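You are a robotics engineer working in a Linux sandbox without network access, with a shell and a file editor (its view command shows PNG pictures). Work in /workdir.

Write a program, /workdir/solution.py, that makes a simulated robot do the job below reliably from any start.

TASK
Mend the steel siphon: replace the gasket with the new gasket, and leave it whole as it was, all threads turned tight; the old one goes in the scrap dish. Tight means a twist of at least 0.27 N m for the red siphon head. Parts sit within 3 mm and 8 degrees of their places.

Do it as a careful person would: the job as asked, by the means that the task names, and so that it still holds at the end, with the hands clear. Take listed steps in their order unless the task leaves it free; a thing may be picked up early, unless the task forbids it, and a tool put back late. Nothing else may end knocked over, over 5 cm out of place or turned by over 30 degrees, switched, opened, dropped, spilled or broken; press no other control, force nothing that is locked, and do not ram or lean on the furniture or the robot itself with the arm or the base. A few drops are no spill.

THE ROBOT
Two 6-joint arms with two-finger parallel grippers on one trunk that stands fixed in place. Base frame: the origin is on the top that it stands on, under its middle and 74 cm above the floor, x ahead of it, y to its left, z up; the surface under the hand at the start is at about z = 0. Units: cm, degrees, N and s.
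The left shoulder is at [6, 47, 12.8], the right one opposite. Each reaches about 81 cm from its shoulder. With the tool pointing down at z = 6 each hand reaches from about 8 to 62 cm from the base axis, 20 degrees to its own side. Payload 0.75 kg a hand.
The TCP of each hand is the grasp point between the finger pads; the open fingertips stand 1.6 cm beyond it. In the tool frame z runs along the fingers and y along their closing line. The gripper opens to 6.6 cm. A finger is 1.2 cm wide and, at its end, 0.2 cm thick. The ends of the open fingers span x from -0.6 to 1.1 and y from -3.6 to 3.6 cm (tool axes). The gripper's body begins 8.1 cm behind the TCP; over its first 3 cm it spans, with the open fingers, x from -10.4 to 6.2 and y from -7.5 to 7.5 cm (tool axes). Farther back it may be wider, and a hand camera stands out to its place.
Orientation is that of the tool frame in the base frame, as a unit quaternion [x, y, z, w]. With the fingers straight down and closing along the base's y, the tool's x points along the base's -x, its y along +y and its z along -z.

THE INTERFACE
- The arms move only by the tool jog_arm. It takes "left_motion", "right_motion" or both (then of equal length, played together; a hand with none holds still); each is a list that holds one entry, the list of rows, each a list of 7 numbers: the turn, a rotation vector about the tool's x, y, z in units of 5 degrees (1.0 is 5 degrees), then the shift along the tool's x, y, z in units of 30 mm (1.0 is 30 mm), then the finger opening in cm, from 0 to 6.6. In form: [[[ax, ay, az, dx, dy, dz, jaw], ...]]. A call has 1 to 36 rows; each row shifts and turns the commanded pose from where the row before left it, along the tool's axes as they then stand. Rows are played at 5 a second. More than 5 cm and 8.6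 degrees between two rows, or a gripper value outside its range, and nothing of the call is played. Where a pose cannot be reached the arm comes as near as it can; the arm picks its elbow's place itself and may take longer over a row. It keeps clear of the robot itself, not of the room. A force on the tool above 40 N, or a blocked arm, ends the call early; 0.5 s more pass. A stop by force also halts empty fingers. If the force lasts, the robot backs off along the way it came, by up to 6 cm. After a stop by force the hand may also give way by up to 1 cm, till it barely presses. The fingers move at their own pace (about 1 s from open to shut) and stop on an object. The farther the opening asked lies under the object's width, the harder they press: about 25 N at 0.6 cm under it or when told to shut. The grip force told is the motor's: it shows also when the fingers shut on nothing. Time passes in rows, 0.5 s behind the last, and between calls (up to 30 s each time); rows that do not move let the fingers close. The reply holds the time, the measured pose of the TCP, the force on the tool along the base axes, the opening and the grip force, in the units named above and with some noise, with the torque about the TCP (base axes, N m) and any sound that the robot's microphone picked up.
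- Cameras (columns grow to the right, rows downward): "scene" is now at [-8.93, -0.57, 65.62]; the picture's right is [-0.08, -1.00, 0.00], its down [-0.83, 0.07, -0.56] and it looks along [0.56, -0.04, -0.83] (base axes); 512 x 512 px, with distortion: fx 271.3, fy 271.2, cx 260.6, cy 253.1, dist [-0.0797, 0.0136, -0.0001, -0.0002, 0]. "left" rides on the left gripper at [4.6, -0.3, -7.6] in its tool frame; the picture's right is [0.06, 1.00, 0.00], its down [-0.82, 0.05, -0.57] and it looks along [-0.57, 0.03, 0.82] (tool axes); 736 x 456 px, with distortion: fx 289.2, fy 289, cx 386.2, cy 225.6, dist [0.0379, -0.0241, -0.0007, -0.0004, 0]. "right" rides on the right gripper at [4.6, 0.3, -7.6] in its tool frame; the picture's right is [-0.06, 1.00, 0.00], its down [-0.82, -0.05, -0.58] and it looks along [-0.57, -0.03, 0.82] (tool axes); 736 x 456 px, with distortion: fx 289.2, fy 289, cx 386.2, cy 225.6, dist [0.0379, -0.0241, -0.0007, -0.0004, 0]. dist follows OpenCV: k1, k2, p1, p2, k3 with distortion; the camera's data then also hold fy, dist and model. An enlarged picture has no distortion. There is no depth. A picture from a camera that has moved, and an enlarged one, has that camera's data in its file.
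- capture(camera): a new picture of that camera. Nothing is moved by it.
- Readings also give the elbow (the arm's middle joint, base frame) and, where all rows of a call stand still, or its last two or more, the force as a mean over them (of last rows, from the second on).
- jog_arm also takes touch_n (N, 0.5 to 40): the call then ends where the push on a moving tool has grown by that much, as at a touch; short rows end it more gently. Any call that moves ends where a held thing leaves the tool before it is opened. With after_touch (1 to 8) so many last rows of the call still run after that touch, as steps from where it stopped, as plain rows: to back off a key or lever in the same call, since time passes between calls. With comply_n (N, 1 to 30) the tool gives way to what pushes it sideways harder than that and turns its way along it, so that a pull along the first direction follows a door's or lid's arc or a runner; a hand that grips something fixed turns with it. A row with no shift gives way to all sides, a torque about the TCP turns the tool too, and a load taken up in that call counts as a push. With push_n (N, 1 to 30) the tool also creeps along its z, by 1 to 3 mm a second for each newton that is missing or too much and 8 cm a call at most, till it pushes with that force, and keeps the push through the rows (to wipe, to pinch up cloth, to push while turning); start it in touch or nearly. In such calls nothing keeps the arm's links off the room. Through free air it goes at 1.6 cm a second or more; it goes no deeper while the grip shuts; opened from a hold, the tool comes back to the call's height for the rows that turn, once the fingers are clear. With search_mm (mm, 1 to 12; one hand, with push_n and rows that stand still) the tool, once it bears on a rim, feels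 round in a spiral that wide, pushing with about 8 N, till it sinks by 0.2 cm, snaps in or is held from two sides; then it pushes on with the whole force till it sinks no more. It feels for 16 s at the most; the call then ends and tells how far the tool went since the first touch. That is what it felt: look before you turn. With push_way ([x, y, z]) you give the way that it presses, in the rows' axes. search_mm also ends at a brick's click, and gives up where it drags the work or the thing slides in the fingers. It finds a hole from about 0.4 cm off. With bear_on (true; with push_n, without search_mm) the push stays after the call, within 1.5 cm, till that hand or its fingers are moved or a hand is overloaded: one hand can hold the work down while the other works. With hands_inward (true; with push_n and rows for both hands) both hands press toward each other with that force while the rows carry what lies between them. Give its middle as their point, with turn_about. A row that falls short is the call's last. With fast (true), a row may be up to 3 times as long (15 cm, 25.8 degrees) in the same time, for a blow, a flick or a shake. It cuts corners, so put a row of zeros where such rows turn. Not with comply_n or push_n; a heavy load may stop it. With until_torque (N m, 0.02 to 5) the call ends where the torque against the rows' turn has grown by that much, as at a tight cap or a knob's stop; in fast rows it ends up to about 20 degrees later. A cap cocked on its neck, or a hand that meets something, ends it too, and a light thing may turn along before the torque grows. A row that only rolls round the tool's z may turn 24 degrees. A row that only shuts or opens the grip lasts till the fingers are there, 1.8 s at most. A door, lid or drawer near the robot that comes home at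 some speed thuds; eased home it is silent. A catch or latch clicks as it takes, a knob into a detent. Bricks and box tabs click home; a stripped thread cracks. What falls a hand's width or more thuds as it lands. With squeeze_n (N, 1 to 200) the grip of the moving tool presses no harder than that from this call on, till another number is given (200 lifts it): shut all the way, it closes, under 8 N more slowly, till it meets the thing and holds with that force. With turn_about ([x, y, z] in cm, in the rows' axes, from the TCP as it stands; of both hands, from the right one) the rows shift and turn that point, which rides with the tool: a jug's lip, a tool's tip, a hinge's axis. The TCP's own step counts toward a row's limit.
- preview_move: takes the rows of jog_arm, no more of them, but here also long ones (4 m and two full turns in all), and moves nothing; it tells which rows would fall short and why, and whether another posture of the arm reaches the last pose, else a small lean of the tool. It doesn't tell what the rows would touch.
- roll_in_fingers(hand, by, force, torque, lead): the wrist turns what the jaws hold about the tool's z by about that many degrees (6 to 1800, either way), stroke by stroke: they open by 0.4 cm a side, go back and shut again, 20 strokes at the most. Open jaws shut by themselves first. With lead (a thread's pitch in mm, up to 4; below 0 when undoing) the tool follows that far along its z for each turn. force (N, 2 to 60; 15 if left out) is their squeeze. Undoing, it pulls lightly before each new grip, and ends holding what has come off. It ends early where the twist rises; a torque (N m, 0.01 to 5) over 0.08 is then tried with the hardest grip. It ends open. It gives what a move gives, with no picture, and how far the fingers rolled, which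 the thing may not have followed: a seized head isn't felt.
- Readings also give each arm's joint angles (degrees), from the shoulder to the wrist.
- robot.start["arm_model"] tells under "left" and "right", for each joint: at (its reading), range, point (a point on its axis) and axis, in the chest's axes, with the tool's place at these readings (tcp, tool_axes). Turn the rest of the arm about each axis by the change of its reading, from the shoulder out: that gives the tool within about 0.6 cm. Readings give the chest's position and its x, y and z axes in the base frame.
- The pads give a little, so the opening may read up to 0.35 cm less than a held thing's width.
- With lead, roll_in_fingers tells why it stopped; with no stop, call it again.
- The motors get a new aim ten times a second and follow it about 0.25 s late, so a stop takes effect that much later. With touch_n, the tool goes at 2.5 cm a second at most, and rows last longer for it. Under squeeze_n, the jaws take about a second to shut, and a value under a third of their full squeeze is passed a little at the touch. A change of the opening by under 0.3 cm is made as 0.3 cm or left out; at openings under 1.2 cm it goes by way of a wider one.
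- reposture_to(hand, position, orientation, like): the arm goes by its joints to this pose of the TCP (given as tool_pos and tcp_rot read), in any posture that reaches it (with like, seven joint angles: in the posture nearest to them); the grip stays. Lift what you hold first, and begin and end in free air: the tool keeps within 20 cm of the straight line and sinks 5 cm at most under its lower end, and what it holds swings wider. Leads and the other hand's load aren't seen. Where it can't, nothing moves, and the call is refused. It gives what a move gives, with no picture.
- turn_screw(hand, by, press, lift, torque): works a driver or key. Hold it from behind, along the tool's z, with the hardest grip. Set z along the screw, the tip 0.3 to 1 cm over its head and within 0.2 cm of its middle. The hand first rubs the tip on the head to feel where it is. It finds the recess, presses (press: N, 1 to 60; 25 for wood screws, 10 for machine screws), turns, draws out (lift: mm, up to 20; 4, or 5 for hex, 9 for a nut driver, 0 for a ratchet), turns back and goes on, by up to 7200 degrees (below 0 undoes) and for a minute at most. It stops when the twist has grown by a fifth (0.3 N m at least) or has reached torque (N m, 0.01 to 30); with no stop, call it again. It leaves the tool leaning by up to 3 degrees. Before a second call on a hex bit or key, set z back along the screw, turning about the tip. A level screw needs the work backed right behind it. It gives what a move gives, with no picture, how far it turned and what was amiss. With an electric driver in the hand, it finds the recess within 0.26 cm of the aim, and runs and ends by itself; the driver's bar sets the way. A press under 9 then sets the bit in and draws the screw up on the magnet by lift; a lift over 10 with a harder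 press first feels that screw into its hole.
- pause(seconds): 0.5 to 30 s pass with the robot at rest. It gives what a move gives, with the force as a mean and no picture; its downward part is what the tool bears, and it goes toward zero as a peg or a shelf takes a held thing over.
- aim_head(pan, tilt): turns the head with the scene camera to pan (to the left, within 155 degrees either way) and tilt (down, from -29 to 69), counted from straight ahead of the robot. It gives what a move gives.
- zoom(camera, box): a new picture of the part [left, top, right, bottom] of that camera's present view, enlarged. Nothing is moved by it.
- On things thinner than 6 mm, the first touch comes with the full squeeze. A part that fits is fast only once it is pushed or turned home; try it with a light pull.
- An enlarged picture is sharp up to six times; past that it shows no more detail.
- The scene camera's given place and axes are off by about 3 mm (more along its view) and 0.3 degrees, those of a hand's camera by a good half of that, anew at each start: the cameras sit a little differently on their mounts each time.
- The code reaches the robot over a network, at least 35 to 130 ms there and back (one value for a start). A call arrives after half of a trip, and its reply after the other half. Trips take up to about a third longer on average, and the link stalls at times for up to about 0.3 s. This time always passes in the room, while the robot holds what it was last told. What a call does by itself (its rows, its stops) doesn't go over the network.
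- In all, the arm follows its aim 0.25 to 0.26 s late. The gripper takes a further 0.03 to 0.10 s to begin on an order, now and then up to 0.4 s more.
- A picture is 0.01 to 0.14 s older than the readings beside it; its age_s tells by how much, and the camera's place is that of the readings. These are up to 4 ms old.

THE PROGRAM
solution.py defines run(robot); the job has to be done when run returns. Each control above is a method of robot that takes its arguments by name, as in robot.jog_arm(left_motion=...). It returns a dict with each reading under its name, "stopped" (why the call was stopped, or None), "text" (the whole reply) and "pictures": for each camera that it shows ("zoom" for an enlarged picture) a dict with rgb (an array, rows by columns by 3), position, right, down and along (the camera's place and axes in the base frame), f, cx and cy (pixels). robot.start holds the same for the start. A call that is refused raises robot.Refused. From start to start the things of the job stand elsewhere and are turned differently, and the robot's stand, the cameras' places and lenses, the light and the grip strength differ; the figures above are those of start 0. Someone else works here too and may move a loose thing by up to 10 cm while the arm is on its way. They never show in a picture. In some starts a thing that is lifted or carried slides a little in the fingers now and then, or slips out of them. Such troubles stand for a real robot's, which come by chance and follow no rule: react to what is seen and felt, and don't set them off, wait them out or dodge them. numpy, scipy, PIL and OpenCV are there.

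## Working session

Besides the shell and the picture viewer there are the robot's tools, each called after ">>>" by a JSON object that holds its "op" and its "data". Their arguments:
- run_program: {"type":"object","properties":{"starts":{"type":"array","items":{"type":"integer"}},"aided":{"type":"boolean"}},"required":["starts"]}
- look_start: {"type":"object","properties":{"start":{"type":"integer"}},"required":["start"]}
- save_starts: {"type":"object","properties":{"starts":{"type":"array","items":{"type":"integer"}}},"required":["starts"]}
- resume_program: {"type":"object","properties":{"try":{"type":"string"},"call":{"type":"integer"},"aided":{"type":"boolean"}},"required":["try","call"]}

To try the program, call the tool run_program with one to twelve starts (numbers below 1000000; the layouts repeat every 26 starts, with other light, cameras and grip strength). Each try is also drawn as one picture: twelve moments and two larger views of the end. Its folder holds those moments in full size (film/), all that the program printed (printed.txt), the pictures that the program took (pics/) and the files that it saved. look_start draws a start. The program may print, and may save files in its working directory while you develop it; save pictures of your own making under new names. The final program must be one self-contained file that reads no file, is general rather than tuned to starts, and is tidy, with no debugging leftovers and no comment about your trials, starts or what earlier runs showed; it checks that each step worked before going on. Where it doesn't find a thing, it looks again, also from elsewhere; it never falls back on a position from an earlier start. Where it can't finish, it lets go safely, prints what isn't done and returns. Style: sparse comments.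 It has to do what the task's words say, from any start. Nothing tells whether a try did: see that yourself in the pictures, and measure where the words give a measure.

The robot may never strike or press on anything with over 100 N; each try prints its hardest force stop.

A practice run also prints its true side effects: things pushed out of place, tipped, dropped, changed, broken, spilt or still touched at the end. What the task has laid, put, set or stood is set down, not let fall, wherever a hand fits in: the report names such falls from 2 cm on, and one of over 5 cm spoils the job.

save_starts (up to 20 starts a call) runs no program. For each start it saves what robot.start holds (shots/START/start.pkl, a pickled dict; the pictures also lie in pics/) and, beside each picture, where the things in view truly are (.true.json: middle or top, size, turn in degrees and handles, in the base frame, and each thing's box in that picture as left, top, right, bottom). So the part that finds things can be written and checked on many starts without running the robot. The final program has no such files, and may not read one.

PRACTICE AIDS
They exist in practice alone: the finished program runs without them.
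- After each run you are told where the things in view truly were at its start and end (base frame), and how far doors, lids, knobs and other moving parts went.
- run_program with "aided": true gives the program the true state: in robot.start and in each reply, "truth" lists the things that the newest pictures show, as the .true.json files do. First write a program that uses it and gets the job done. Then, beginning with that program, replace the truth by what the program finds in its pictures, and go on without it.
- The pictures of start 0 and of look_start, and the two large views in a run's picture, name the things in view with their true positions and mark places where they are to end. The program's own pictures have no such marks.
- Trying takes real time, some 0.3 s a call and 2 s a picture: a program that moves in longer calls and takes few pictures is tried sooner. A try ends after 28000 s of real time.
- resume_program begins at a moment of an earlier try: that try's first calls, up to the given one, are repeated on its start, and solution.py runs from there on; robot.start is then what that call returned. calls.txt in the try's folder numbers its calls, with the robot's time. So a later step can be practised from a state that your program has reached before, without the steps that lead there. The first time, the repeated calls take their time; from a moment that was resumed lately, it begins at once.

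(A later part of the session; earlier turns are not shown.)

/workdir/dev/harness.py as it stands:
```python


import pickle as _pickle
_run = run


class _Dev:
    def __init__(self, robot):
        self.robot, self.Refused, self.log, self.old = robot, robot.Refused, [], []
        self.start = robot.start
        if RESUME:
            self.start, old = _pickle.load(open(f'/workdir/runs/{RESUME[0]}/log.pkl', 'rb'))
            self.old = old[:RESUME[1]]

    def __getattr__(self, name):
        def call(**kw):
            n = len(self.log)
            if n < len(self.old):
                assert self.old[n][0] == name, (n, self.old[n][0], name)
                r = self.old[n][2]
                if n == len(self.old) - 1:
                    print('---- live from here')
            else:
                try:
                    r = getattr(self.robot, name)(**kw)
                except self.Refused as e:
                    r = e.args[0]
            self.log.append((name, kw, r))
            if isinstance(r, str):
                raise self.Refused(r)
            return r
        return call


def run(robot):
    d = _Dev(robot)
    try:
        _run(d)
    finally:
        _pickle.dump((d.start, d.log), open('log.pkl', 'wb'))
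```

View /workdir/pics/m0.png

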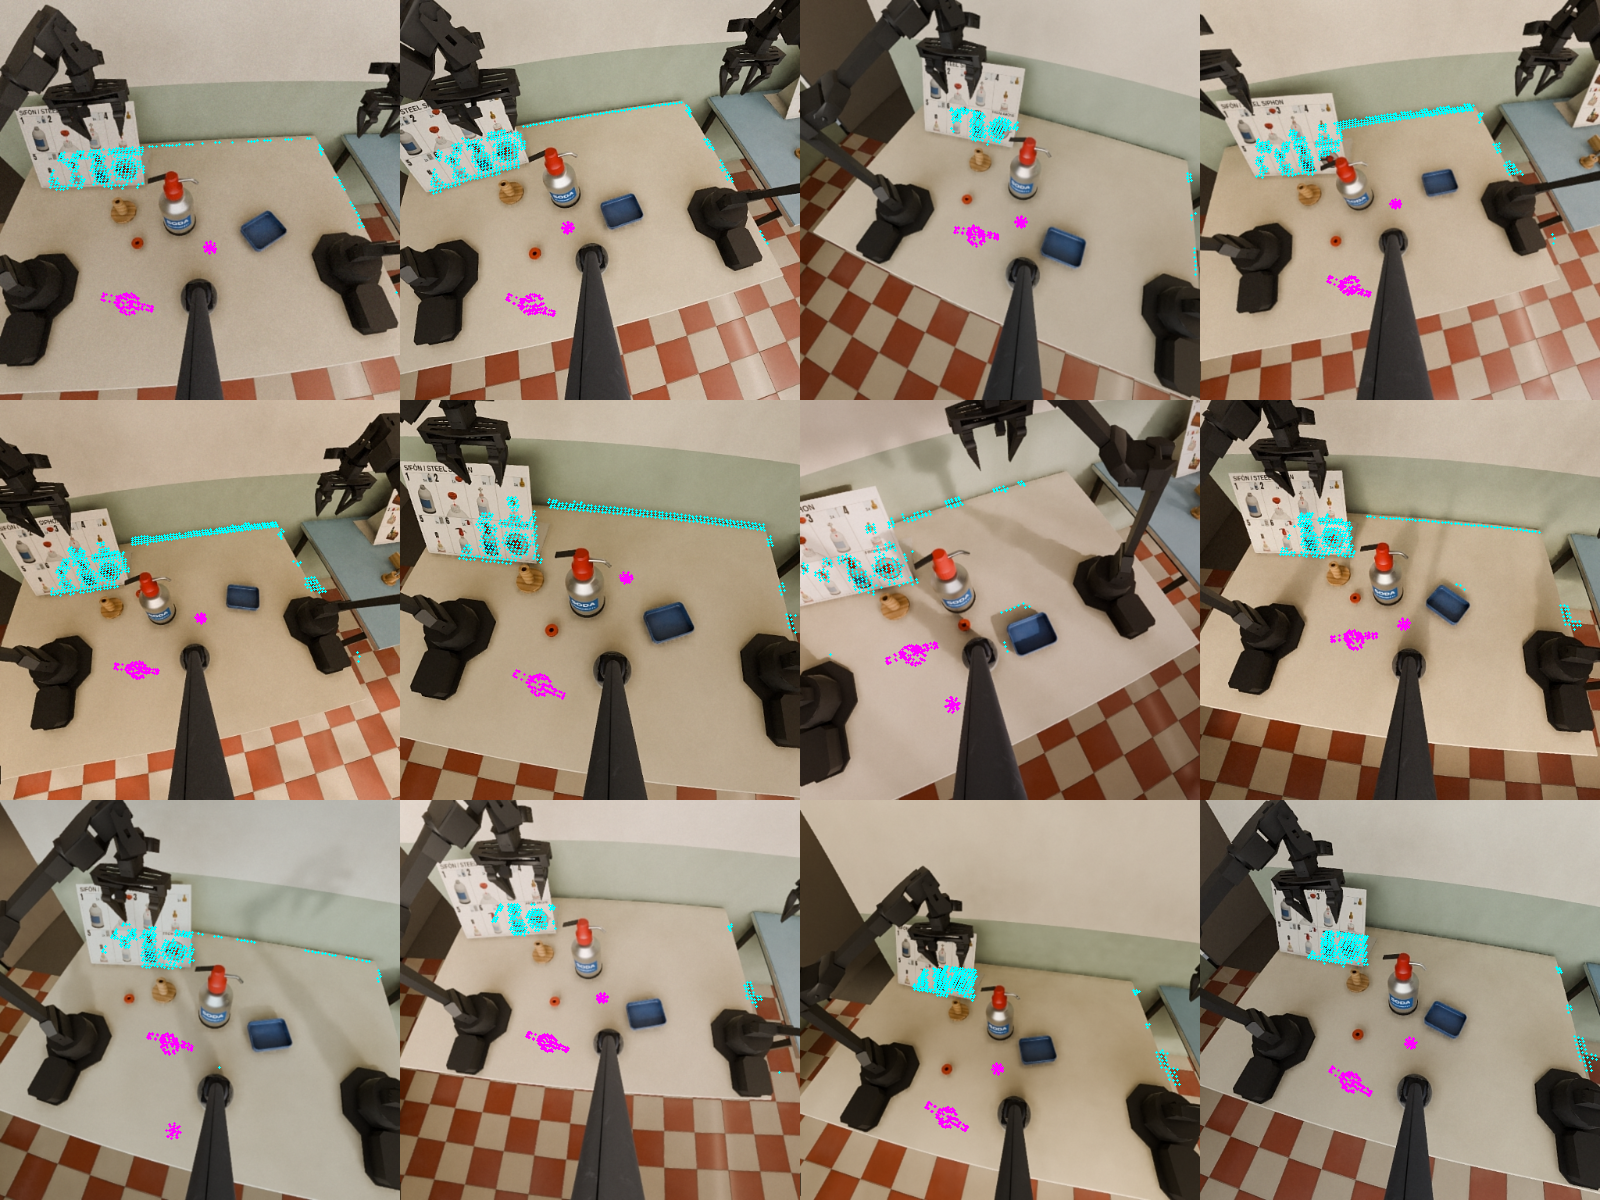

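```bash
cd /workdir; ls; wc -l src/*.py dev/*.py; cat mk.sh
```

```text
__pycache__
build.sh
dev
last.sh
mk.sh
mont.py
pics
runs
shots
solution.py
src
start0
   376 src/a_arm.py
   343 src/b_vis.py
    78 src/c_shapes.py
   230 src/d_world.py
   401 src/e_job.py
   229 dev/base.py
    64 dev/debug.py
    28 dev/e1.py
    12 dev/e2.py
    47 dev/e3.py
    19 dev/e4.py
    92 dev/e5.py
   114 dev/e6.py
   124 dev/e7.py
   150 dev/e8.py
     9 dev/e9.py
    30 dev/geo1.py
    40 dev/harness.py
    15 dev/shapes.py
    41 dev/t.py
    52 dev/tools.py
   256 dev/vis.py
   223 dev/vis_old.py
  2973 total
cd /workdir; cat src/[a-z]_*.py > solution.py
if [ "$1" = final ]; then python3 -m py_compile solution.py && echo built final; exit; fi
cat dev/debug.py >> solution.py
if [ -n "$1" ]; then echo "RESUME=('$1',$2)" >> solution.py; else echo "RESUME=None" >> solution.py; fi
cat dev/harness.py >> solution.py; python3 -m py_compile solution.py && echo built
```

```bash
cd /workdir; cat src/a_arm.py
```

```text
"""Replaces the gasket of a soda siphon.

The left hand unscrews the head and changes the gaskets while the right hand holds the dip tube with its valve and
spring. The motors' readings are some degrees off, so every grasp and fit is measured in pictures first.
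"""
from contextlib import suppress
from copy import copy

import cv2
import numpy as np
from scipy.spatial import ConvexHull, KDTree
from scipy.spatial.transform import Rotation

UP = np.array([0.0, 0.0, 1.0])
FLAT = np.array([1.0, 1.0, 0.0])
EYE = np.eye(3)
OPEN = 6.6
STIFFNESS = np.array([0.75, 3.5, 3.0, 0.7, 0.65, 0.4])  # N m per degree of each joint
MISREADING = np.array([0.6, 0.7, 0.8, 2.0, 2.0, 3.0])  # degrees that each joint's reading may be off


class Miss(Exception):
    """A step did not work."""


class Slipped(Miss):
    """A carried thing has left the fingers."""


def norm(v):
    return float(np.linalg.norm(v))


def unit(v):
    return np.asarray(v, float) / norm(v)


def wrap(angle, period=360):
    return (angle + period / 2) % period - period / 2


def turn(degrees):
    return cv2.Rodrigues(np.radians(np.asarray(degrees, float)))[0]


def turn_of(R):
    return np.degrees(Rotation.from_matrix(R).as_rotvec())


def heading(v):
    return float(np.degrees(np.arctan2(v[1], v[0])))


def toward(azimuth):
    return turn(UP * azimuth)[:, 0]


def tool_axes(azimuth, pitch=90, roll=0):
    """Fingers toward `azimuth` and `pitch` below level; with no roll the camera is underneath or behind."""
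    return turn(UP * azimuth) @ turn([0, 90 + pitch, 0]) @ turn(UP * roll)


class Chain:
    """The kinematics of an arm's six joints."""

    def __init__(self, model, chest):
        self.live = [i for i, axis in enumerate(model['axis']) if norm(axis) > 0.5]
        self.home, self.limits, points, axes = (np.array(model[k], float)[self.live] for k in ('at', 'range', 'point', 'axis'))
        self.points = points + chest
        self.axes = axes / np.linalg.norm(axes, axis=1, keepdims=True)
        self.tcp = np.array(model['tcp'], float) + chest
        self.R = Rotation.from_matrix(np.array(model['tool_axes'], float).T).as_matrix()
        self.shoulder = self.points[1]
        self.upper, self.fore = norm(self.points[2] - self.points[1]), norm(self.points[4] - self.points[2])
        self.hand = norm(self.tcp - self.points[4])

    def links(self, q):
        """The tool's pose, and a point and the direction of each joint's axis."""
        R, t, points, axes = EYE, np.zeros(3), [], []
        for point, axis, angle in zip(self.points, self.axes, q - self.home):
            points.append(R @ point + t)
            axes.append(R @ axis)
            R = R @ turn(axis * angle)
            t = points[-1] - R @ point
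        return R @ self.tcp + t, R @ self.R, np.array(points), np.array(axes)

    def pose(self, q):
        return self.links(q)[:2]

    def solve(self, p, R, q):
        q = np.array(q, float)
        for _ in range(60):
            at, axes_now, points, axes = self.links(q)
            error = np.r_[p - at, 20 * np.radians(turn_of(R @ axes_now.T))]
            if norm(error) < 0.005:
                break
            J = np.vstack([np.cross(axes, at - points).T, 20 * axes.T])
            step = np.degrees(np.linalg.solve(J.T @ J + 0.5 * np.eye(6), J.T @ error))
            q = np.clip(q + step * min(1.0, 20 / max(np.abs(step).max(), 1e-9)), *self.limits.T)
        return q

    def posture(self, p, R, wrist=(0, 70)):
        """Joint angles for a pose, with the forearm's roll and the wrist's bend near `wrist`; None if out of reach."""
        q = np.array([heading(p - self.shoulder) * np.sign(self.axes[0, 2]), 0, 100, *wrist, 0])
        _, axes_now, _, axes = self.links(q)
        q[5] = np.clip(heading(axes_now.T @ R[:, 0]) * np.sign(axes[5] @ axes_now[:, 2]), -170, 170)
        q = self.solve(p, R, q)
        at, axes_now = self.pose(q)
        room = min((q - self.limits[:, 0]).min(), (self.limits[:, 1] - q).min())
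        return q if norm(at - p) + norm(turn_of(R @ axes_now.T)) < 0.2 and room > 5 else None


class Link:
    """Calls the robot and keeps its newest readings."""

    def __init__(self, robot):
        self.robot, self.state = robot, dict(robot.start)
        self.arms = [Arm(self, side) for side in ('left', 'right')]

    def call(self, control, **arguments):
        try:
            reply = getattr(self.robot, control)(**arguments)
        except self.robot.Refused as refusal:
            raise Miss(f'{control} was refused: {refusal}') from refusal
        self.state.update(reply)
        for arm in self.arms:
            if f'{arm.side}_tool_pos' in reply:
                arm.read()
        return reply

    def picture(self, camera, box=None):
        if box is None:
            return View(self.call('capture', camera=camera)['pictures'][camera])
        return View(self.call('zoom', camera=camera, box=box)['pictures']['zoom'])


class Arm:
    """Moves one arm in true poses, making up for reading errors, sag and joint friction."""

    def __init__(self, link, side):
        self.link, self.side = link, side
        self.chain = Chain(link.state['arm_model'][side], np.array(link.state['chest position'], float))
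        self.offsets, self.load, self.way, self.trim = np.zeros((4, 6))
        self.jaw = OPEN
        self.held, self.gauged_at = None, None
        self.read()
        self.command, self.aim = self.reading(), self.q
        self.mount = self.camera = View(link.state['pictures'][side]).seen_from(*self.command)

    def told(self, name):
        return np.array(self.link.state[f'{self.side}_{name}'], float)

    def reading(self):
        return self.told('tool_pos'), Rotation.from_quat(self.told('tcp_rot')).as_matrix()

    def read(self):
        self.q = self.chain.solve(*self.reading(), self.told('joint angles')[self.chain.live])

    @property
    def gap(self):
        return float(self.told('finger_gap'))

    @property
    def at(self):
        return self.pose(self.q)[0]

    @property
    def goal(self):
        return self.pose(self.aim)

    def pose(self, q):
        return self.chain.pose(q + self.offsets)

    def frame(self, changes=()):
        return self.pose(self.q + (changes[self] if self in changes else 0))

    def adopt(self, change):
        self.offsets, self.gauged_at = self.offsets + change, self.q

    def doubt(self):
        """How far the offsets may be off; that grows with the way from where they were last measured."""
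        if self.gauged_at is None:
            return MISREADING
        return MISREADING * min(0.15 + np.abs(self.q - self.gauged_at)[:5].max() / 100, 0.6)

    def bodies(self, q, gap):
        """The gripper and the links as they stand at the true joint angles q."""
        p, R, points, _ = self.chain.links(q)
        hand = fingers(gap, FINGER_BULK) + [(block, np.zeros(3), EYE) for block in GRIPPER]
        links = []
        for start, end in ((points[1], points[2]), (points[2], points[4])):
            along, across = unit(end - start), unit(np.cross(end - start, UP + 1e-6))
            links.append((LINK, start, np.column_stack([across, np.cross(along, across), along])))
        return [(shape, p + R @ place, R @ axes) for shape, place, axes in hand] + links[::-1]

    def azimuth(self, p):
        return heading(p - self.chain.shoulder)

    def leaned(self, p, R):
        """R, leaning outward just enough for the arm to reach p."""
        chain = self.chain
        axis = unit(np.cross(p - chain.shoulder, UP))
        for angle in np.arange(0, 45, 0.5):
            tilted = turn(axis * angle) @ R
            if norm(p - chain.hand * tilted[:, 2] - chain.shoulder) < chain.upper + chain.fore - 1.2:
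                break
        return tilted

    def raised(self, q, height):
        """The true joint angles that hold the tool at least that high over where q has it."""
        p, R = self.chain.pose(q)
        p = p + UP * max(height - p[2], 0)
        return self.chain.solve(p, self.leaned(p, R), q)

    def backed(self, q, distance):
        p, R = self.chain.pose(q)
        p = p - distance * R[:, 2]
        return self.chain.solve(p, self.leaned(p, R), q)

    def carrying(self, p, yaw):
        """The tool's pose that has the held thing upright at p, or as nearly upright as the arm's reach allows."""
        R = turn(UP * yaw) @ self.held.R.T
        R = self.leaned(p - R @ self.held.p, R)
        return p - R @ self.held.p, R

    def lead(self, q):
        """How far the command has to lie beyond q."""
        p, _, points, axes = self.chain.links(q)
        sag = np.zeros(6)
        sag[1:3] = 0.0205 * np.cross(0.75 * points[4] + 0.25 * p - points[1:3], UP) @ axes[1]
        sag[3:5] = 0.011 * axes[3:5] @ np.cross(p - points[4], UP)
        friction = np.array([0.2, 0.15 + 0.5 * abs(sag[1]), 0.4, 0.2, 0.07, 0.12])
        return sag + friction * self.way + self.trim + self.load

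    def play(self, poses, **options):
        rows = []
        for p, R in poses:
            p0, R0 = self.command
            w = turn_of(R0.T @ R)
            n = int(max(norm(p - p0) / 4.5, norm(w) / 8.2)) + 1
            for k in range(n):
                shift = (p - p0) @ R0 @ turn(w * k / n)
                rows.append([*map(float, w / n / 5), *map(float, shift / n / 3), float(self.jaw)])
            self.command = p, R
        for k in range(0, len(rows), 36):
            reply = self.link.call('jog_arm', **{f'{self.side}_motion': [rows[k:k + 36]]}, **options)
            trouble = reply['stopped'] or ('out of reach' in reply['text'] and 'it could not reach its aim')
            if trouble:
                self.aim, self.command = self.q, self.reading()
                self.load[:] = 0
            if self.held and self.gap < self.held.width - 1.2:
                lost, self.held = self.held, None
                lost.on = lost.p = None
                raise Slipped(f'the {lost.name} slipped out of the {self.side} hand')
            if trouble:
                raise Miss(f'the {self.side} arm stopped: {trouble}')

    def follow(self, path, start=None):
        last, poses = self.aim if start is None else start, []
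        for q in path:
            self.way = np.clip(self.way + (q - last) / 0.06, -1, 1)
            poses.append(self.chain.pose(q + self.lead(q)))
            last = q
        self.aim = last
        self.play(poses)

    @staticmethod
    def eased(seconds):
        u = np.linspace(0, 1, int(seconds * 6.25) + 2)[1:]
        return u - 0.25 * np.sin(2 * np.pi * u) / (2 * np.pi)

    def line(self, p, R=None, speed=10.0, rest=0):
        p0, R0 = self.goal
        w = np.zeros(3) if R is None else turn_of(R @ R0.T)
        q, path = self.aim + self.offsets, []
        for s in self.eased(max(norm(p - p0) / speed, norm(w) / 35)):
            q = self.chain.solve(p0 + s * (p - p0), turn(s * w) @ R0, q)
            path.append(q - self.offsets)
        self.follow(path + path[-1:] * rest)

    def back(self, distance, speed=8.0):
        self.line(*self.chain.pose(self.backed(self.aim + self.offsets, distance)), speed=speed)

    def step(self, shift, speed=10.0, rest=0):
        self.line(self.goal[0] + shift, speed=speed, rest=rest)

    def swing(self, q, speed=35.0):
        """Goes by the joints to the readings q."""
        self.follow([self.aim + s * (q - self.aim) for s in self.eased(np.abs(q - self.aim).max() / speed)])

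    def roll(self, degrees):
        """Turns the tool by its last joint, anticlockwise as seen from behind it."""
        _, R, _, axes = self.chain.links(self.aim)
        self.swing(self.aim - np.eye(6)[5] * degrees * np.sign(axes[5] @ R[:, 2]))

    def settle(self, tolerance=0.05):
        p, R = self.goal
        for _ in range(4):
            q = self.q
            at, axes = self.pose(q)
            if norm(p - at) < tolerance and norm(turn_of(R @ axes.T)) < 8 * tolerance:
                break
            error = self.aim - q
            short = (np.abs(self.way) > 0.9) & (error * self.way > 0)
            self.trim = np.clip(0.9 * self.trim + 0.3 * error * short, -1, 1)
            self.follow([self.aim], start=q)

    def reposture(self, q):
        """Goes to the readings q in one move of the robot's own, which also sets its commanded pose anew."""
        self.way, self.trim, self.load = np.zeros((3, 6))
        p, R = self.chain.pose(q + self.lead(q))
        like = np.zeros(7)
        like[self.chain.live] = q
        self.link.call('reposture_to', hand=self.side, position=p.tolist(),
                       orientation=Rotation.from_matrix(R).as_quat().tolist(), like=like.tolist())
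        self.command, self.aim = (p, R), q
        if np.abs(self.q - q).max() > 15:
            self.aim = self.q
            raise Miss(f'the {self.side} arm did not reach its posture')

    def grip(self, jaw, squeeze=200):
        self.jaw = jaw
        self.play([self.command] * 2, squeeze_n=squeeze)

    def hold(self, thing):
        """Notes that a thing is now between the fingers, which have centred it."""
        (p, R), (origin, axes) = thing.frame(), self.frame()
        if thing.yaws == (0,):
            R = turn(UP * (heading(axes[:, 1]) - 90))
        thing.on, thing.p, thing.R = self, (p - origin) @ axes * [1, 0, 1], axes.T @ R
        self.held = thing

    def release(self, jaw=OPEN):
        self.held = None
        self.grip(jaw)

    def press(self, newtons):
        """Leans on the joints so that the tool pushes down with that force where it stands."""
        p, _, points, axes = self.chain.links(self.aim)
        self.load = np.cross(axes, p - points) @ (-UP * newtons) / 100 / STIFFNESS
        self.follow([self.aim] * 2)

    def lag(self):
        return self.at[2] - self.goal[0][2]

    def lower(self, most):
        """Sinks in small steps until the tool is held up; tells whether it was, within `most`."""
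        least = np.inf
        for _ in range(int(most / 0.2) + 3):
            self.step(-0.2 * UP, speed=2)
            least = min(least, self.lag(), 0.15)
            if self.lag() > least + 0.35:
                self.step(UP * (self.lag() - 0.1), speed=2)
                return True
        return False

    def look(self, box=None):
        """A picture of the hand's camera, placed in the tool's frame."""
        taken = self.link.picture(self.side, box)
        R = taken.R.T @ self.mount.R
        self.q = self.chain.solve(taken.p - R @ self.mount.p, R, self.q)
        view = taken.moved(self.camera.p, self.camera.R)
        view.arm, view.q, view.cover = self, self.q, (copy(view), fingers(self.gap, FINGER_BULK))
        return view

    def placed(self, view, change=0.0):
        return view.carried(*self.pose(view.q + change))

    def calibrate_camera(self):
        """Finds how the camera sits on its mount from where it sees the fingertips."""
        view = self.link.picture(self.side).moved(self.mount.p, self.mount.R)
        tips = fingers(self.gap, FINGER_TIP) + fingers(self.gap, FINGER_ROOT)
        x, agreeing, wanted = fit(lambda x: [(view.shifted(x), tips)], [0.2] * 6, (24, 12, 6, 3))
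        if agreeing.sum() < 0.6 * wanted.sum():
            raise Miss(f'the {self.side} camera does not show its fingertips clearly')
        self.camera = view.shifted(x)
```

```bash
cd /workdir; cat src/b_vis.py src/c_shapes.py
```

```text
# Weights of red, green and blue that make each material bright; at a border the earlier material is sought.
TINTS = {'brass': (0.5, 2.0, -2.5), 'white': (0, 0, 2.0), 'red': (1.5, -1.5, 0), 'black': (-0.5, -0.5, -0.5),
         'hole': (-0.7, -0.7, -0.7), 'wood': (2.5, 0, -2.5), 'grey': (-0.6, -0.6, -0.6), 'blue': (-1.5, 0, 1.5), 'light': (0.33, 0.34, 0.33)}


class View:
    """A picture with its camera; the rows of R are right, down and along."""

    def __init__(self, picture):
        self.rgb = np.asarray(picture['rgb'])[..., :3]
        self.p = np.array(picture['position'], float)
        self.R = Rotation.from_matrix(np.array([picture[k] for k in ('right', 'down', 'along')], float)).as_matrix()
        self.f = np.array([picture['f'], picture.get('fy', picture['f'])], float)
        self.c = np.array([picture['cx'], picture['cy']], float) - 0.5
        self.dist = np.array(picture.get('dist', np.zeros(5)), float)
        self.size = np.array(self.rgb.shape[1::-1])
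        self.smooth = cv2.GaussianBlur(self.rgb.astype(np.float32), (0, 0), 0.8)
        few = self.smooth[::4, ::4].reshape(-1, 3)
        self.level = max(float(np.percentile(few.max(1), 85)), 40.0)
        self.table = np.median(few[few.max(1) > 0.7 * few.max(1).mean()], axis=0) + 1
        self.channels, self.arm, self.q, self.cover = {}, None, None, None

    def moved(self, p, R):
        view = copy(self)
        view.p, view.R = p, R
        return view

    def shifted(self, x):
        return self.moved(self.p + x[:3], self.R @ turn(x[3:6]).T)

    def seen_from(self, p, R):
        return self.moved((self.p - p) @ R, self.R @ R)

    def carried(self, p, R):
        return self.moved(p + R @ self.p, self.R @ R.T)

    def project(self, points):
        c = (np.asarray(points, float) - self.p) @ self.R.T
        z = np.maximum(c[..., 2], 1e-3)
        x, y = c[..., 0] / z, c[..., 1] / z
        k1, k2, p1, p2, k3 = self.dist
        r2 = np.minimum(x * x + y * y, 3.0)
        g = 1 + r2 * (k1 + r2 * (k2 + r2 * k3))
        u = x * g + 2 * p1 * x * y + p2 * (r2 + 2 * x * x)
        v = y * g + p1 * (r2 + 2 * y * y) + 2 * p2 * x * y
        return np.stack([u, v], -1) * self.f + self.c

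    def rays(self, uv):
        K = np.array([[self.f[0], 0, self.c[0]], [0, self.f[1], self.c[1]], [0, 0, 1]])
        flat = cv2.undistortPoints(np.asarray(uv, float).reshape(-1, 1, 2), K, self.dist).reshape(-1, 2)
        d = np.column_stack([flat, np.ones(len(flat))]) @ self.R
        return d / np.linalg.norm(d, axis=1, keepdims=True)

    def box(self, point, radius):
        """The part of the picture to enlarge for a look at what lies within `radius` of a point."""
        half = self.size * np.clip(radius * self.f[1] / norm(point - self.p) / self.size[1], 1 / 12, 0.5)
        middle = np.clip(self.project(point), half, self.size - half)
        return [int(round(c)) for c in (*(middle - half), *(middle + half))]

    def channel(self, stuff):
        if stuff not in self.channels:
            self.channels[stuff] = self.smooth @ np.array(TINTS[stuff], np.float32) / self.level
        return self.channels[stuff]

    def sample(self, stuff, uv):
        flat = np.asarray(uv, np.float32).reshape(-1, uv.shape[-2], 2)
        values = cv2.remap(self.channel(stuff), flat[..., 0], flat[..., 1], cv2.INTER_LINEAR, borderMode=cv2.BORDER_REPLICATE)
        return values.reshape(uv.shape[:-1])

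    def shows(self, uv):
        """Which pixels lie in the picture and are not covered by the camera's own fingers."""
        inside = np.all((uv >= 3) & (uv <= self.size - 4), axis=-1)
        if self.cover and inside.any():
            inside[inside] = stuff_at(*self.cover, uv[inside])[0] == ''
        return inside

    def mask(self, stuff):
        r, g, b = np.moveaxis(self.smooth / self.table, 2, 0)
        return {'red': (g < 0.52 * r) & (r > 0.2),
                'blue': (b > 1.4 * r) & (b > 0.25),
                'wood': (b < 0.78 * r) & (g > 0.6 * r) & (g < 0.93 * r) & (r > 0.35),
                'grey': (g > 0.25) & (g < 0.72) & (abs(r - g) < 0.15 * g) & (b > 0.9 * g) & (b < 1.4 * g)}[stuff]

    def blobs(self, stuff, height, least, most):
        """The middles of the patches of a colour whose area (in square cm) fits a thing at that height."""
        mask = self.mask(stuff).astype(np.uint8)
        for operation in (cv2.MORPH_CLOSE, cv2.MORPH_OPEN):
            mask = cv2.morphologyEx(mask, operation, np.ones((3, 3), np.uint8))
        _, _, stats, middles = cv2.connectedComponentsWithStats(mask)
        found = []
        for pixels, d in zip(stats[1:, 4], self.rays(middles)[1:]):
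            far = (height - self.p[2]) / min(d[2], -1e-6)
            if 0 < far < 130 and least < pixels * (d @ self.R[2]) ** 3 * far ** 2 / self.f.prod() < most:
                found.append(self.p + far * d)
        return found


class Lathe:
    """A turned shape: (radius, height, material of the piece that starts there), bottom to top."""

    def __init__(self, *profile):
        self.rz = np.array([p[:2] for p in profile], float)
        self.stuff = [p[2] for p in profile[:-1]]
        self.middle = UP * self.rz[:, 1].mean()

    def points(self, s):
        i = s[:, 0].astype(int)
        r, z = (self.rz[i] + s[:, 1:2] * (self.rz[i + 1] - self.rz[i])).T
        return np.column_stack([r * np.cos(s[:, 2]), r * np.sin(s[:, 2]), z])

    def surface(self):
        return self.points(np.array([(i, t, a) for i, (start, end) in enumerate(zip(self.rz, self.rz[1:]))
                                     for t in np.arange(0, 1, 2 / norm(end - start))
                                     for a in np.arange(0, 6.2, 1.5 / max(start[0], end[0], 1))]))

    def borders(self, eye, step):
        """Places (piece, fraction, angle) on rims and flanks, and a neighbour of each along its line."""
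        places, beside = [], []
        distance, bearing = max(np.hypot(*eye[:2]), 1e-6), np.arctan2(eye[1], eye[0])
        for i, ((r0, z0), (r1, z1)) in enumerate(zip(self.rz, self.rz[1:])):
            if r0 > 0:
                a = np.linspace(0, 2 * np.pi, int(np.clip(2 * np.pi * r0 / step, 16, 90)), endpoint=False)
                places.append(np.column_stack([0 * a + i, 0 * a, a]))
                beside.append(places[-1] + [0, 0, 0.01])
            cosine = (r0 - (r1 - r0) / (z1 - z0) * (z0 - eye[2])) / distance if z1 != z0 else 1
            if abs(cosine) < 1:
                n = int(np.clip(np.hypot(r1 - r0, z1 - z0) / step, 1, 40))
                t = (np.arange(n) + 0.5) / n
                for side in (-1, 1):
                    places.append(np.column_stack([0 * t + i, t, 0 * t + bearing + side * np.arccos(cosine)]))
                    beside.append(places[-1] + [0, 0.01, 0])
        return np.vstack(places), np.vstack(beside)

    def cast(self, o, d):
        """The distance to the first hit of each ray, and the piece that it hits."""
        best, piece = np.full(len(d), np.inf), np.zeros(len(d), int)
        with np.errstate(all='ignore'):
            for i, ((r0, z0), (r1, z1)) in enumerate(zip(self.rz, self.rz[1:])):
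                if z1 == z0:
                    t = (z0 - o[2]) / d[:, 2]
                    r = np.hypot(o[0] + t * d[:, 0], o[1] + t * d[:, 1])
                    hits = [(t, (r - r0) * (r - r1) <= 0)]
                else:
                    k = (r1 - r0) / (z1 - z0)
                    r = r0 + k * (o[2] - z0)
                    a = d[:, 0] ** 2 + d[:, 1] ** 2 - (k * d[:, 2]) ** 2
                    b = d[:, :2] @ o[:2] - k * r * d[:, 2]
                    root = np.sqrt(b * b - a * (o[:2] @ o[:2] - r * r))
                    hits = [(t, (o[2] + t * d[:, 2] - z0) * (o[2] + t * d[:, 2] - z1) <= 0)
                            for t in ((-b - root) / a, (-b + root) / a)]
                for t, within in hits:
                    nearer = within & (t > 0) & (t < best)
                    best[nearer], piece[nearer] = t[nearer], i
        return best, piece


class Hull:
    """A convex shape of one material around the corners of some blocks (xs, ys, zs)."""

    def __init__(self, stuff, *blocks):
        self.corners = np.array([(x, y, z) for xs, ys, zs in blocks for x in xs for y in ys for z in zs], float)
        self.stuff, self.hull, self.middle = [stuff], ConvexHull(self.corners), self.corners.mean(0)

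    def points(self, s):
        a, b = self.corners[s[:, 0].astype(int)], self.corners[s[:, 2].astype(int)]
        return a + s[:, 1:2] * (b - a)

    def edges(self, between, step):
        """Places (corner, fraction, corner) along the edges between a face and those of its neighbours that are marked."""
        places = []
        for i, k in zip(*np.nonzero(between)):
            a, b = np.delete(self.hull.simplices[i], k)
            n = int(np.clip(norm(self.corners[a] - self.corners[b]) / step, 1, 20))
            places += [(a, t, b) for t in (np.arange(n) + 0.5) / n]
        return np.array(places).reshape(-1, 3)

    def surface(self):
        normals = self.hull.equations[:, :3] @ [1, 2.3, 4.9]
        return np.vstack([self.corners, self.points(self.edges(normals[:, None] > normals[self.hull.neighbors] + 1e-6, 1.5))])

    def distance(self, points):
        """At most the distance from the nearest of the points."""
        return (points @ self.hull.equations[:, :3].T + self.hull.equations[:, 3]).max(1).min()

    def borders(self, eye, step):
        """Places on the silhouette, and a neighbour of each along its line."""
        facing = self.hull.equations @ np.append(eye, 1) > 0
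        places = self.edges(facing[:, None] & ~facing[self.hull.neighbors], step)
        return places, places + [0, 0.01, 0]

    def cast(self, o, d):
        slope = d @ self.hull.equations[:, :3].T
        with np.errstate(all='ignore'):
            t = -(self.hull.equations @ np.append(o, 1)) / slope
        near, far = np.where(slope < 0, t, -np.inf).max(1), np.where(slope >= 0, t, np.inf).min(1)
        return np.where((near > 0) & (near <= far), near, np.inf), np.zeros(len(d), int)


def stuff_at(view, bodies, uv):
    """The material that each pixel should show, and how far off it is. A body is (shape, place, axes)."""
    d = view.rays(uv)
    stuff, best = np.full(len(d), '', object), np.full(len(d), np.inf)
    for shape, p, axes in bodies:
        back = np.linalg.inv(axes)
        t, piece = shape.cast(back @ (view.p - p), d @ back.T)
        nearer = t < best
        stuff[nearer], best[nearer] = np.array(shape.stuff, object)[piece[nearer]], t[nearer]
    return stuff, best


class Outline:
    """The borders between materials that a view should show of some bodies, and where it does show them."""

    def __init__(self, view, bodies):
        found = []
        for k, (shape, p, axes) in enumerate(bodies):
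            if set(shape.stuff) == {'vague'}:
                continue
            eye = np.linalg.solve(axes, view.p - p)
            places, beside = shape.borders(eye, 7 * norm(eye - shape.middle) / view.f[0])
            local = shape.points(places)
            world = local @ axes.T + p
            uv = view.project(world)
            keep = view.shows(uv) & ((world - view.p) @ view.R[2] > 1)
            if not keep.any():
                continue
            local, world, uv = local[keep], world[keep], uv[keep]
            n = (view.project(shape.points(beside[keep]) @ axes.T + p) - uv)[:, ::-1] * [1, -1]
            n /= np.linalg.norm(n, axis=1, keepdims=True) + 1e-12
            (a, far_a), (b, far_b) = stuff_at(view, bodies, uv - 0.25 * n), stuff_at(view, bodies, uv + 0.25 * n)
            in_front = np.minimum(far_a, far_b) > np.linalg.norm(world - view.p, axis=1) - 0.6
            for i in np.nonzero((a != b) & (a != 'vague') & (b != 'vague') & in_front)[0]:
                stuff = next((s for s in TINTS if s in (a[i], b[i])), None)
                if stuff:
                    found.append((k, local[i], uv[i], n[i] if a[i] == stuff else -n[i], stuff, '' in (a[i], b[i])))
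        nothing = np.zeros(0, int), np.zeros((0, 3)), np.zeros((0, 2)), np.zeros((0, 2)), (), ()
        self.body, self.local, self.uv, self.normal, self.stuff, self.outer = map(np.array, zip(*found) if found else nothing)
        self.view, self.wanted = view, self.body

    def keep(self, which):
        for name in ('body', 'local', 'uv', 'normal', 'stuff', 'outer'):
            setattr(self, name, getattr(self, name)[which])
        return self

    def brightness(self, uv):
        """Samples each border's own channel at its row of pixels."""
        values = np.zeros(uv.shape[:2])
        for stuff in set(self.stuff):
            values[self.stuff == stuff] = self.view.sample(stuff, uv[self.stuff == stuff])
        return values

    def best_shift(self, reach):
        """The shift in the picture that lays the whole outline on the strongest edges, and their strength."""
        step = max(reach / 20, 1.0)
        shifts = np.mgrid[-20:21, -20:21].reshape(2, -1).T * step
        uv, across = self.uv[:, None] + shifts, (1.5 + step) * self.normal[:, None]
        drop = np.clip(self.brightness(uv - across) - self.brightness(uv + across), -0.1, 0.3).mean(0)
        best = np.argmax(drop * (1 - 0.15 * (shifts ** 2).sum(1) / (20 * step) ** 2))
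        return shifts[best], drop[best]

    def seek(self, reach):
        """Moves each border to the nearest strong edge across it, and drops those that have none."""
        if not len(self.body):
            return self
        t = np.arange(-reach - 2, reach + 2.01, 0.5)
        lines = self.uv[:, None] + t[:, None] * self.normal[:, None]
        along = self.normal[:, None, ::-1] * [1, -1]
        level = sum(self.brightness(lines + k * along) for k in (-1.5, 0, 1.5)) / 3
        drop, t = level[:, :-4] - level[:, 4:], t[3:-3]
        peak = (drop[:, 1:-1] >= drop[:, :-2]) & (drop[:, 1:-1] >= drop[:, 2:])
        j = np.argmax(np.where(peak, np.minimum(drop[:, 1:-1], 0.3), 0) * np.exp(-0.5 * (t / reach) ** 2), axis=1)
        i = np.arange(len(j))
        before, top, after = drop[i, j], drop[i, j + 1], drop[i, j + 2]
        fine = 0.25 * np.clip((before - after) / np.minimum(before - 2 * top + after, -1e-6), -1, 1)
        self.uv = self.uv + self.normal * (t[j] + fine)[:, None]
        behind_robot = self.outer & (self.stuff != 'black') & (self.view.sample('light', self.uv + 2.5 * self.normal) < 0.25)
        self.wanted = self.body[~behind_robot]
        return self.keep((top > 0.06) & peak[i, j] & ~behind_robot & self.view.shows(self.uv))

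    def world(self, bodies):
        points = np.zeros_like(self.local)
        for k, (_, p, axes) in enumerate(bodies):
            points[self.body == k] = self.local[self.body == k] @ axes.T + p
        return points

    def errors(self, view, bodies):
        return ((view.project(self.world(bodies)) - self.uv) * self.normal).sum(1)


def likeliest(errors, x, spread, noise, outlier):
    """Robust least squares; `spread` is how far each number is expected to lie from zero."""
    free = np.nonzero(spread)[0]
    x = x.copy()
    for _ in range(3):
        r = errors(x)
        J = np.column_stack([(errors(x + d) - r) / 1e-3 for d in 1e-3 * np.diag(spread)[free]])
        w = 1 / (noise ** 2 * (1 + (r / outlier) ** 2))
        x[free] -= spread[free] * np.linalg.solve(J.T @ (w[:, None] * J) + np.eye(len(free)), J.T @ (w * r) + x[free] / spread[free])
    return x


def rough_fit(model, spread, groups, reach):
    """A first x, from sliding each group of bodies over each picture by up to `reach` cm."""
    x, marks = np.zeros(len(spread)), []
    for k, (view, bodies) in enumerate(model(x)):
        whole = Outline(view, bodies)
        for group in groups:
            outline = copy(whole).keep(np.isin(whole.body, group))
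            if len(outline.uv) >= 8:
                middle = outline.world(bodies).mean(0)
                shift, strength = outline.best_shift(reach * view.f[0] / norm(middle - view.p))
                if strength > 0.08:
                    marks.append((k, outline, view.project(middle) + shift))

    def errors(x):
        scenes = model(x)
        return np.concatenate([scenes[k][0].project(o.world(scenes[k][1]).mean(0)) - uv for k, o, uv in marks])

    for outlier in (30, 10, 4) if marks else ():
        x = likeliest(errors, x, spread, 2.0, outlier)
    return x


def fit(model, spread, reaches=(12, 8, 5, 3), x=None):
    """Fits x so that the outlines of model(x) = [(view, bodies), ...] lie on the pictures' edges.

    Gives x and, for each body, how many places of its outline agree and how many were looked for.
    """
    spread = np.asarray(spread, float)
    x = np.zeros(len(spread)) if x is None else x
    outlines = []

    def errors(x):
        return np.concatenate([o.errors(*scene) for o, scene in zip(outlines, model(x))])

    for reach in reaches:
        outlines = [Outline(*scene).seek(reach) for scene in model(x)]
        x = likeliest(errors, x, spread, max(0.9, reach / 4), max(0.6, reach / 5))
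    agreeing = np.concatenate([o.body for o in outlines])[np.abs(errors(x)) < 1.5]
    wanted, count = np.concatenate([o.wanted for o in outlines]), max(len(bodies) for _, bodies in model(x))
    return x, np.bincount(agreeing, minlength=count), np.bincount(wanted, minlength=count)


def gasket_shape(stuff):
    return Lathe((0, 0, stuff), (1.08, 0, stuff), (1.25, 0.7, stuff), (1.85, 0.7, stuff), (1.85, 1.6, stuff),
                 (0.66, 1.6, 'hole'), (0.55, 1.45, 'hole'), (0.55, 0.1, 'hole'), (0, 0.1))


BOTTLE = [Lathe((0, 0, 'black'), (5.5, 0, 'black'), (5.5, 1.33, 'black'), (5.22, 1.5, 'steel'), (5.22, 12.3, 'steel'),
                (4.9, 13.6, 'steel'), (4.0, 14.8, 'steel'), (2.6, 16.0, 'steel'), (1.85, 16.6, 'steel'),
                (1.85, 18.5, 'steel'), (1.3, 18.5, 'black'), (1.3, 15, 'black'), (0, 15))]
HEAD = [Lathe((2.1, 0, 'vague'), (2.6, 0, 'red'), (2.6, 3.0, 'red'), (1.8, 4.4, 'red'), (1.8, 7.0, 'red'),
              (1.4, 7.4, 'red'), (0, 7.4)),
        Hull('black', ([1.05], [-0.72, 0.72], [7.0, 7.45]), ([6], [-0.72, 0.72], [6.0, 6.4])),
        Hull('vague', ([-1.7, -5], [-0.55, 0.55], [4.6, 5.9]), ([-7.1], [-0.55, 0.55], [3, 4.4]))]
TUBE = [Lathe((0, -15, 'white'), (0.5, -15, 'white'), (0.5, 0, 'white'), (1.8, 0, 'white'), (1.8, 0.9, 'white'),
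              (1.02, 0.9, 'brass'), (1.02, 2.2, 'brass'), (0.75, 2.2, 'vague'), (0.8, 4.4, 'vague'), (0, 4.4))]
STAND = [Lathe((0, 0, 'wood'), (4.45, 0, 'wood'), (4.45, 1.2, 'wood'), (1.5, 1.2, 'wood'), (1.5, 7.5, 'wood'), (0, 7.5))]
DISH = [Hull('blue', ([-6.5, 6.5], [-4.1, 4.1], [2.5]), ([-5.6, 5.6], [-5, 5], [2.5]),
             ([-6.25, 6.25], [-3.85, 3.85], [0]), ([-5.35, 5.35], [-4.75, 4.75], [0]))]
MAST = Lathe((0, 0, 'vague'), (5.7, 0, 'vague'), (5.7, 6, 'vague'), (3.8, 6, 'vague'), (3.8, 18, 'vague'), (0, 18))
ARM_BASE = Lathe((0, 0, 'vague'), (11, 0, 'vague'), (11, 2.5, 'vague'), (6.5, 2.5, 'vague'), (6.5, 18, 'vague'), (0, 18))

# A finger in the tool's frame, with its pad at y = 0, and the blocks of the gripper's body.
FINGER_TIP = Hull('black', ([-0.18, 0.80], [0, 0.2], [1.67]), ([-0.80, 1.84], [0, 0.65], [-2]))
FINGER_ROOT = Hull('vague', ([-1.0, 2.05], [-0.1, 0.95], [-1.7]), ([-2, 4], [-0.1, 5], [-6]))
FINGER_BULK = Hull('vague', ([-0.35, 0.95], [-0.12, 0.4], [1.85]), ([-0.95, 2.1], [-0.12, 1.2], [-2]),
                   ([-2.8, 3.2], [-0.12, 3.2], [-5]), ([-3, 3], [-0.12, 4.2], [-7.4]))
GRIPPER = [Hull('vague', block) for block in (([-2.8, 2.8], [-7.5, 7.5], [-10.7, -8.1]), ([0, 6.2], [-1.5, 1.5], [-9.6, -7.3]),
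                                              ([-11.3, -3], [-2.3, 2.3], [-14.6, -10.7]), ([-3.3, 3.3], [-3.3, 3.3], [-23, -10.7]))]
LINK = Hull('vague', ([-3.2, 3.2], [-3.2, 3.2], [0, 32]))

RIM, SEAT, FLANGE, HEAD_TIGHT, HEAD_LOOSE = 18.5, 17.8, 19.4, 17.27, 18.17  # heights on the bottle
PITCH = 0.3


def fingers(gap, shape):
    return [(shape, np.array([0, side * gap / 2, 0]), np.diag([1.0, side, 1.0])) for side in (-1, 1)]


def surface(bodies):
    """Points on the surfaces of some bodies."""
    return np.vstack([shape.surface() @ axes.T + p for shape, p, axes in bodies])


class Thing:
    """A thing with its pose on the table, on another thing or in a hand."""

    def __init__(self, name, shapes, patch=None, yaws=(0,), width=0.0):
        self.name, self.shapes, self.patch, self.yaws, self.width = name, shapes, patch, yaws, width
        self.on, self.p, self.R, self.squash = None, None, EYE, EYE

    def frame(self, changes=()):
        """Its pose in the base frame, with `changes` made to it and to what carries it."""
        p, R = self.p, self.R
        if self in changes:
            p, R = p + changes[self][:3], turn(changes[self][3:]) @ R
        if self.on is None:
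            return p, R
        origin, axes = self.on.frame(changes)
        return origin + axes @ p, axes @ R

    def adopt(self, change):
        self.p, self.R = self.p + change[:3], turn(change[3:]) @ self.R

    def bodies(self, changes=()):
        p, R = self.frame(changes)
        return [(shape, p, R @ self.squash) for shape in self.shapes]

    def put(self, on, p, yaw=0.0):
        self.on, self.p, self.R, self.squash = on, np.array(p, float), turn(UP * yaw), EYE

    @property
    def at(self):
        return self.frame()[0]

    @property
    def yaw(self):
        return heading(self.frame()[1][:, 0])
```

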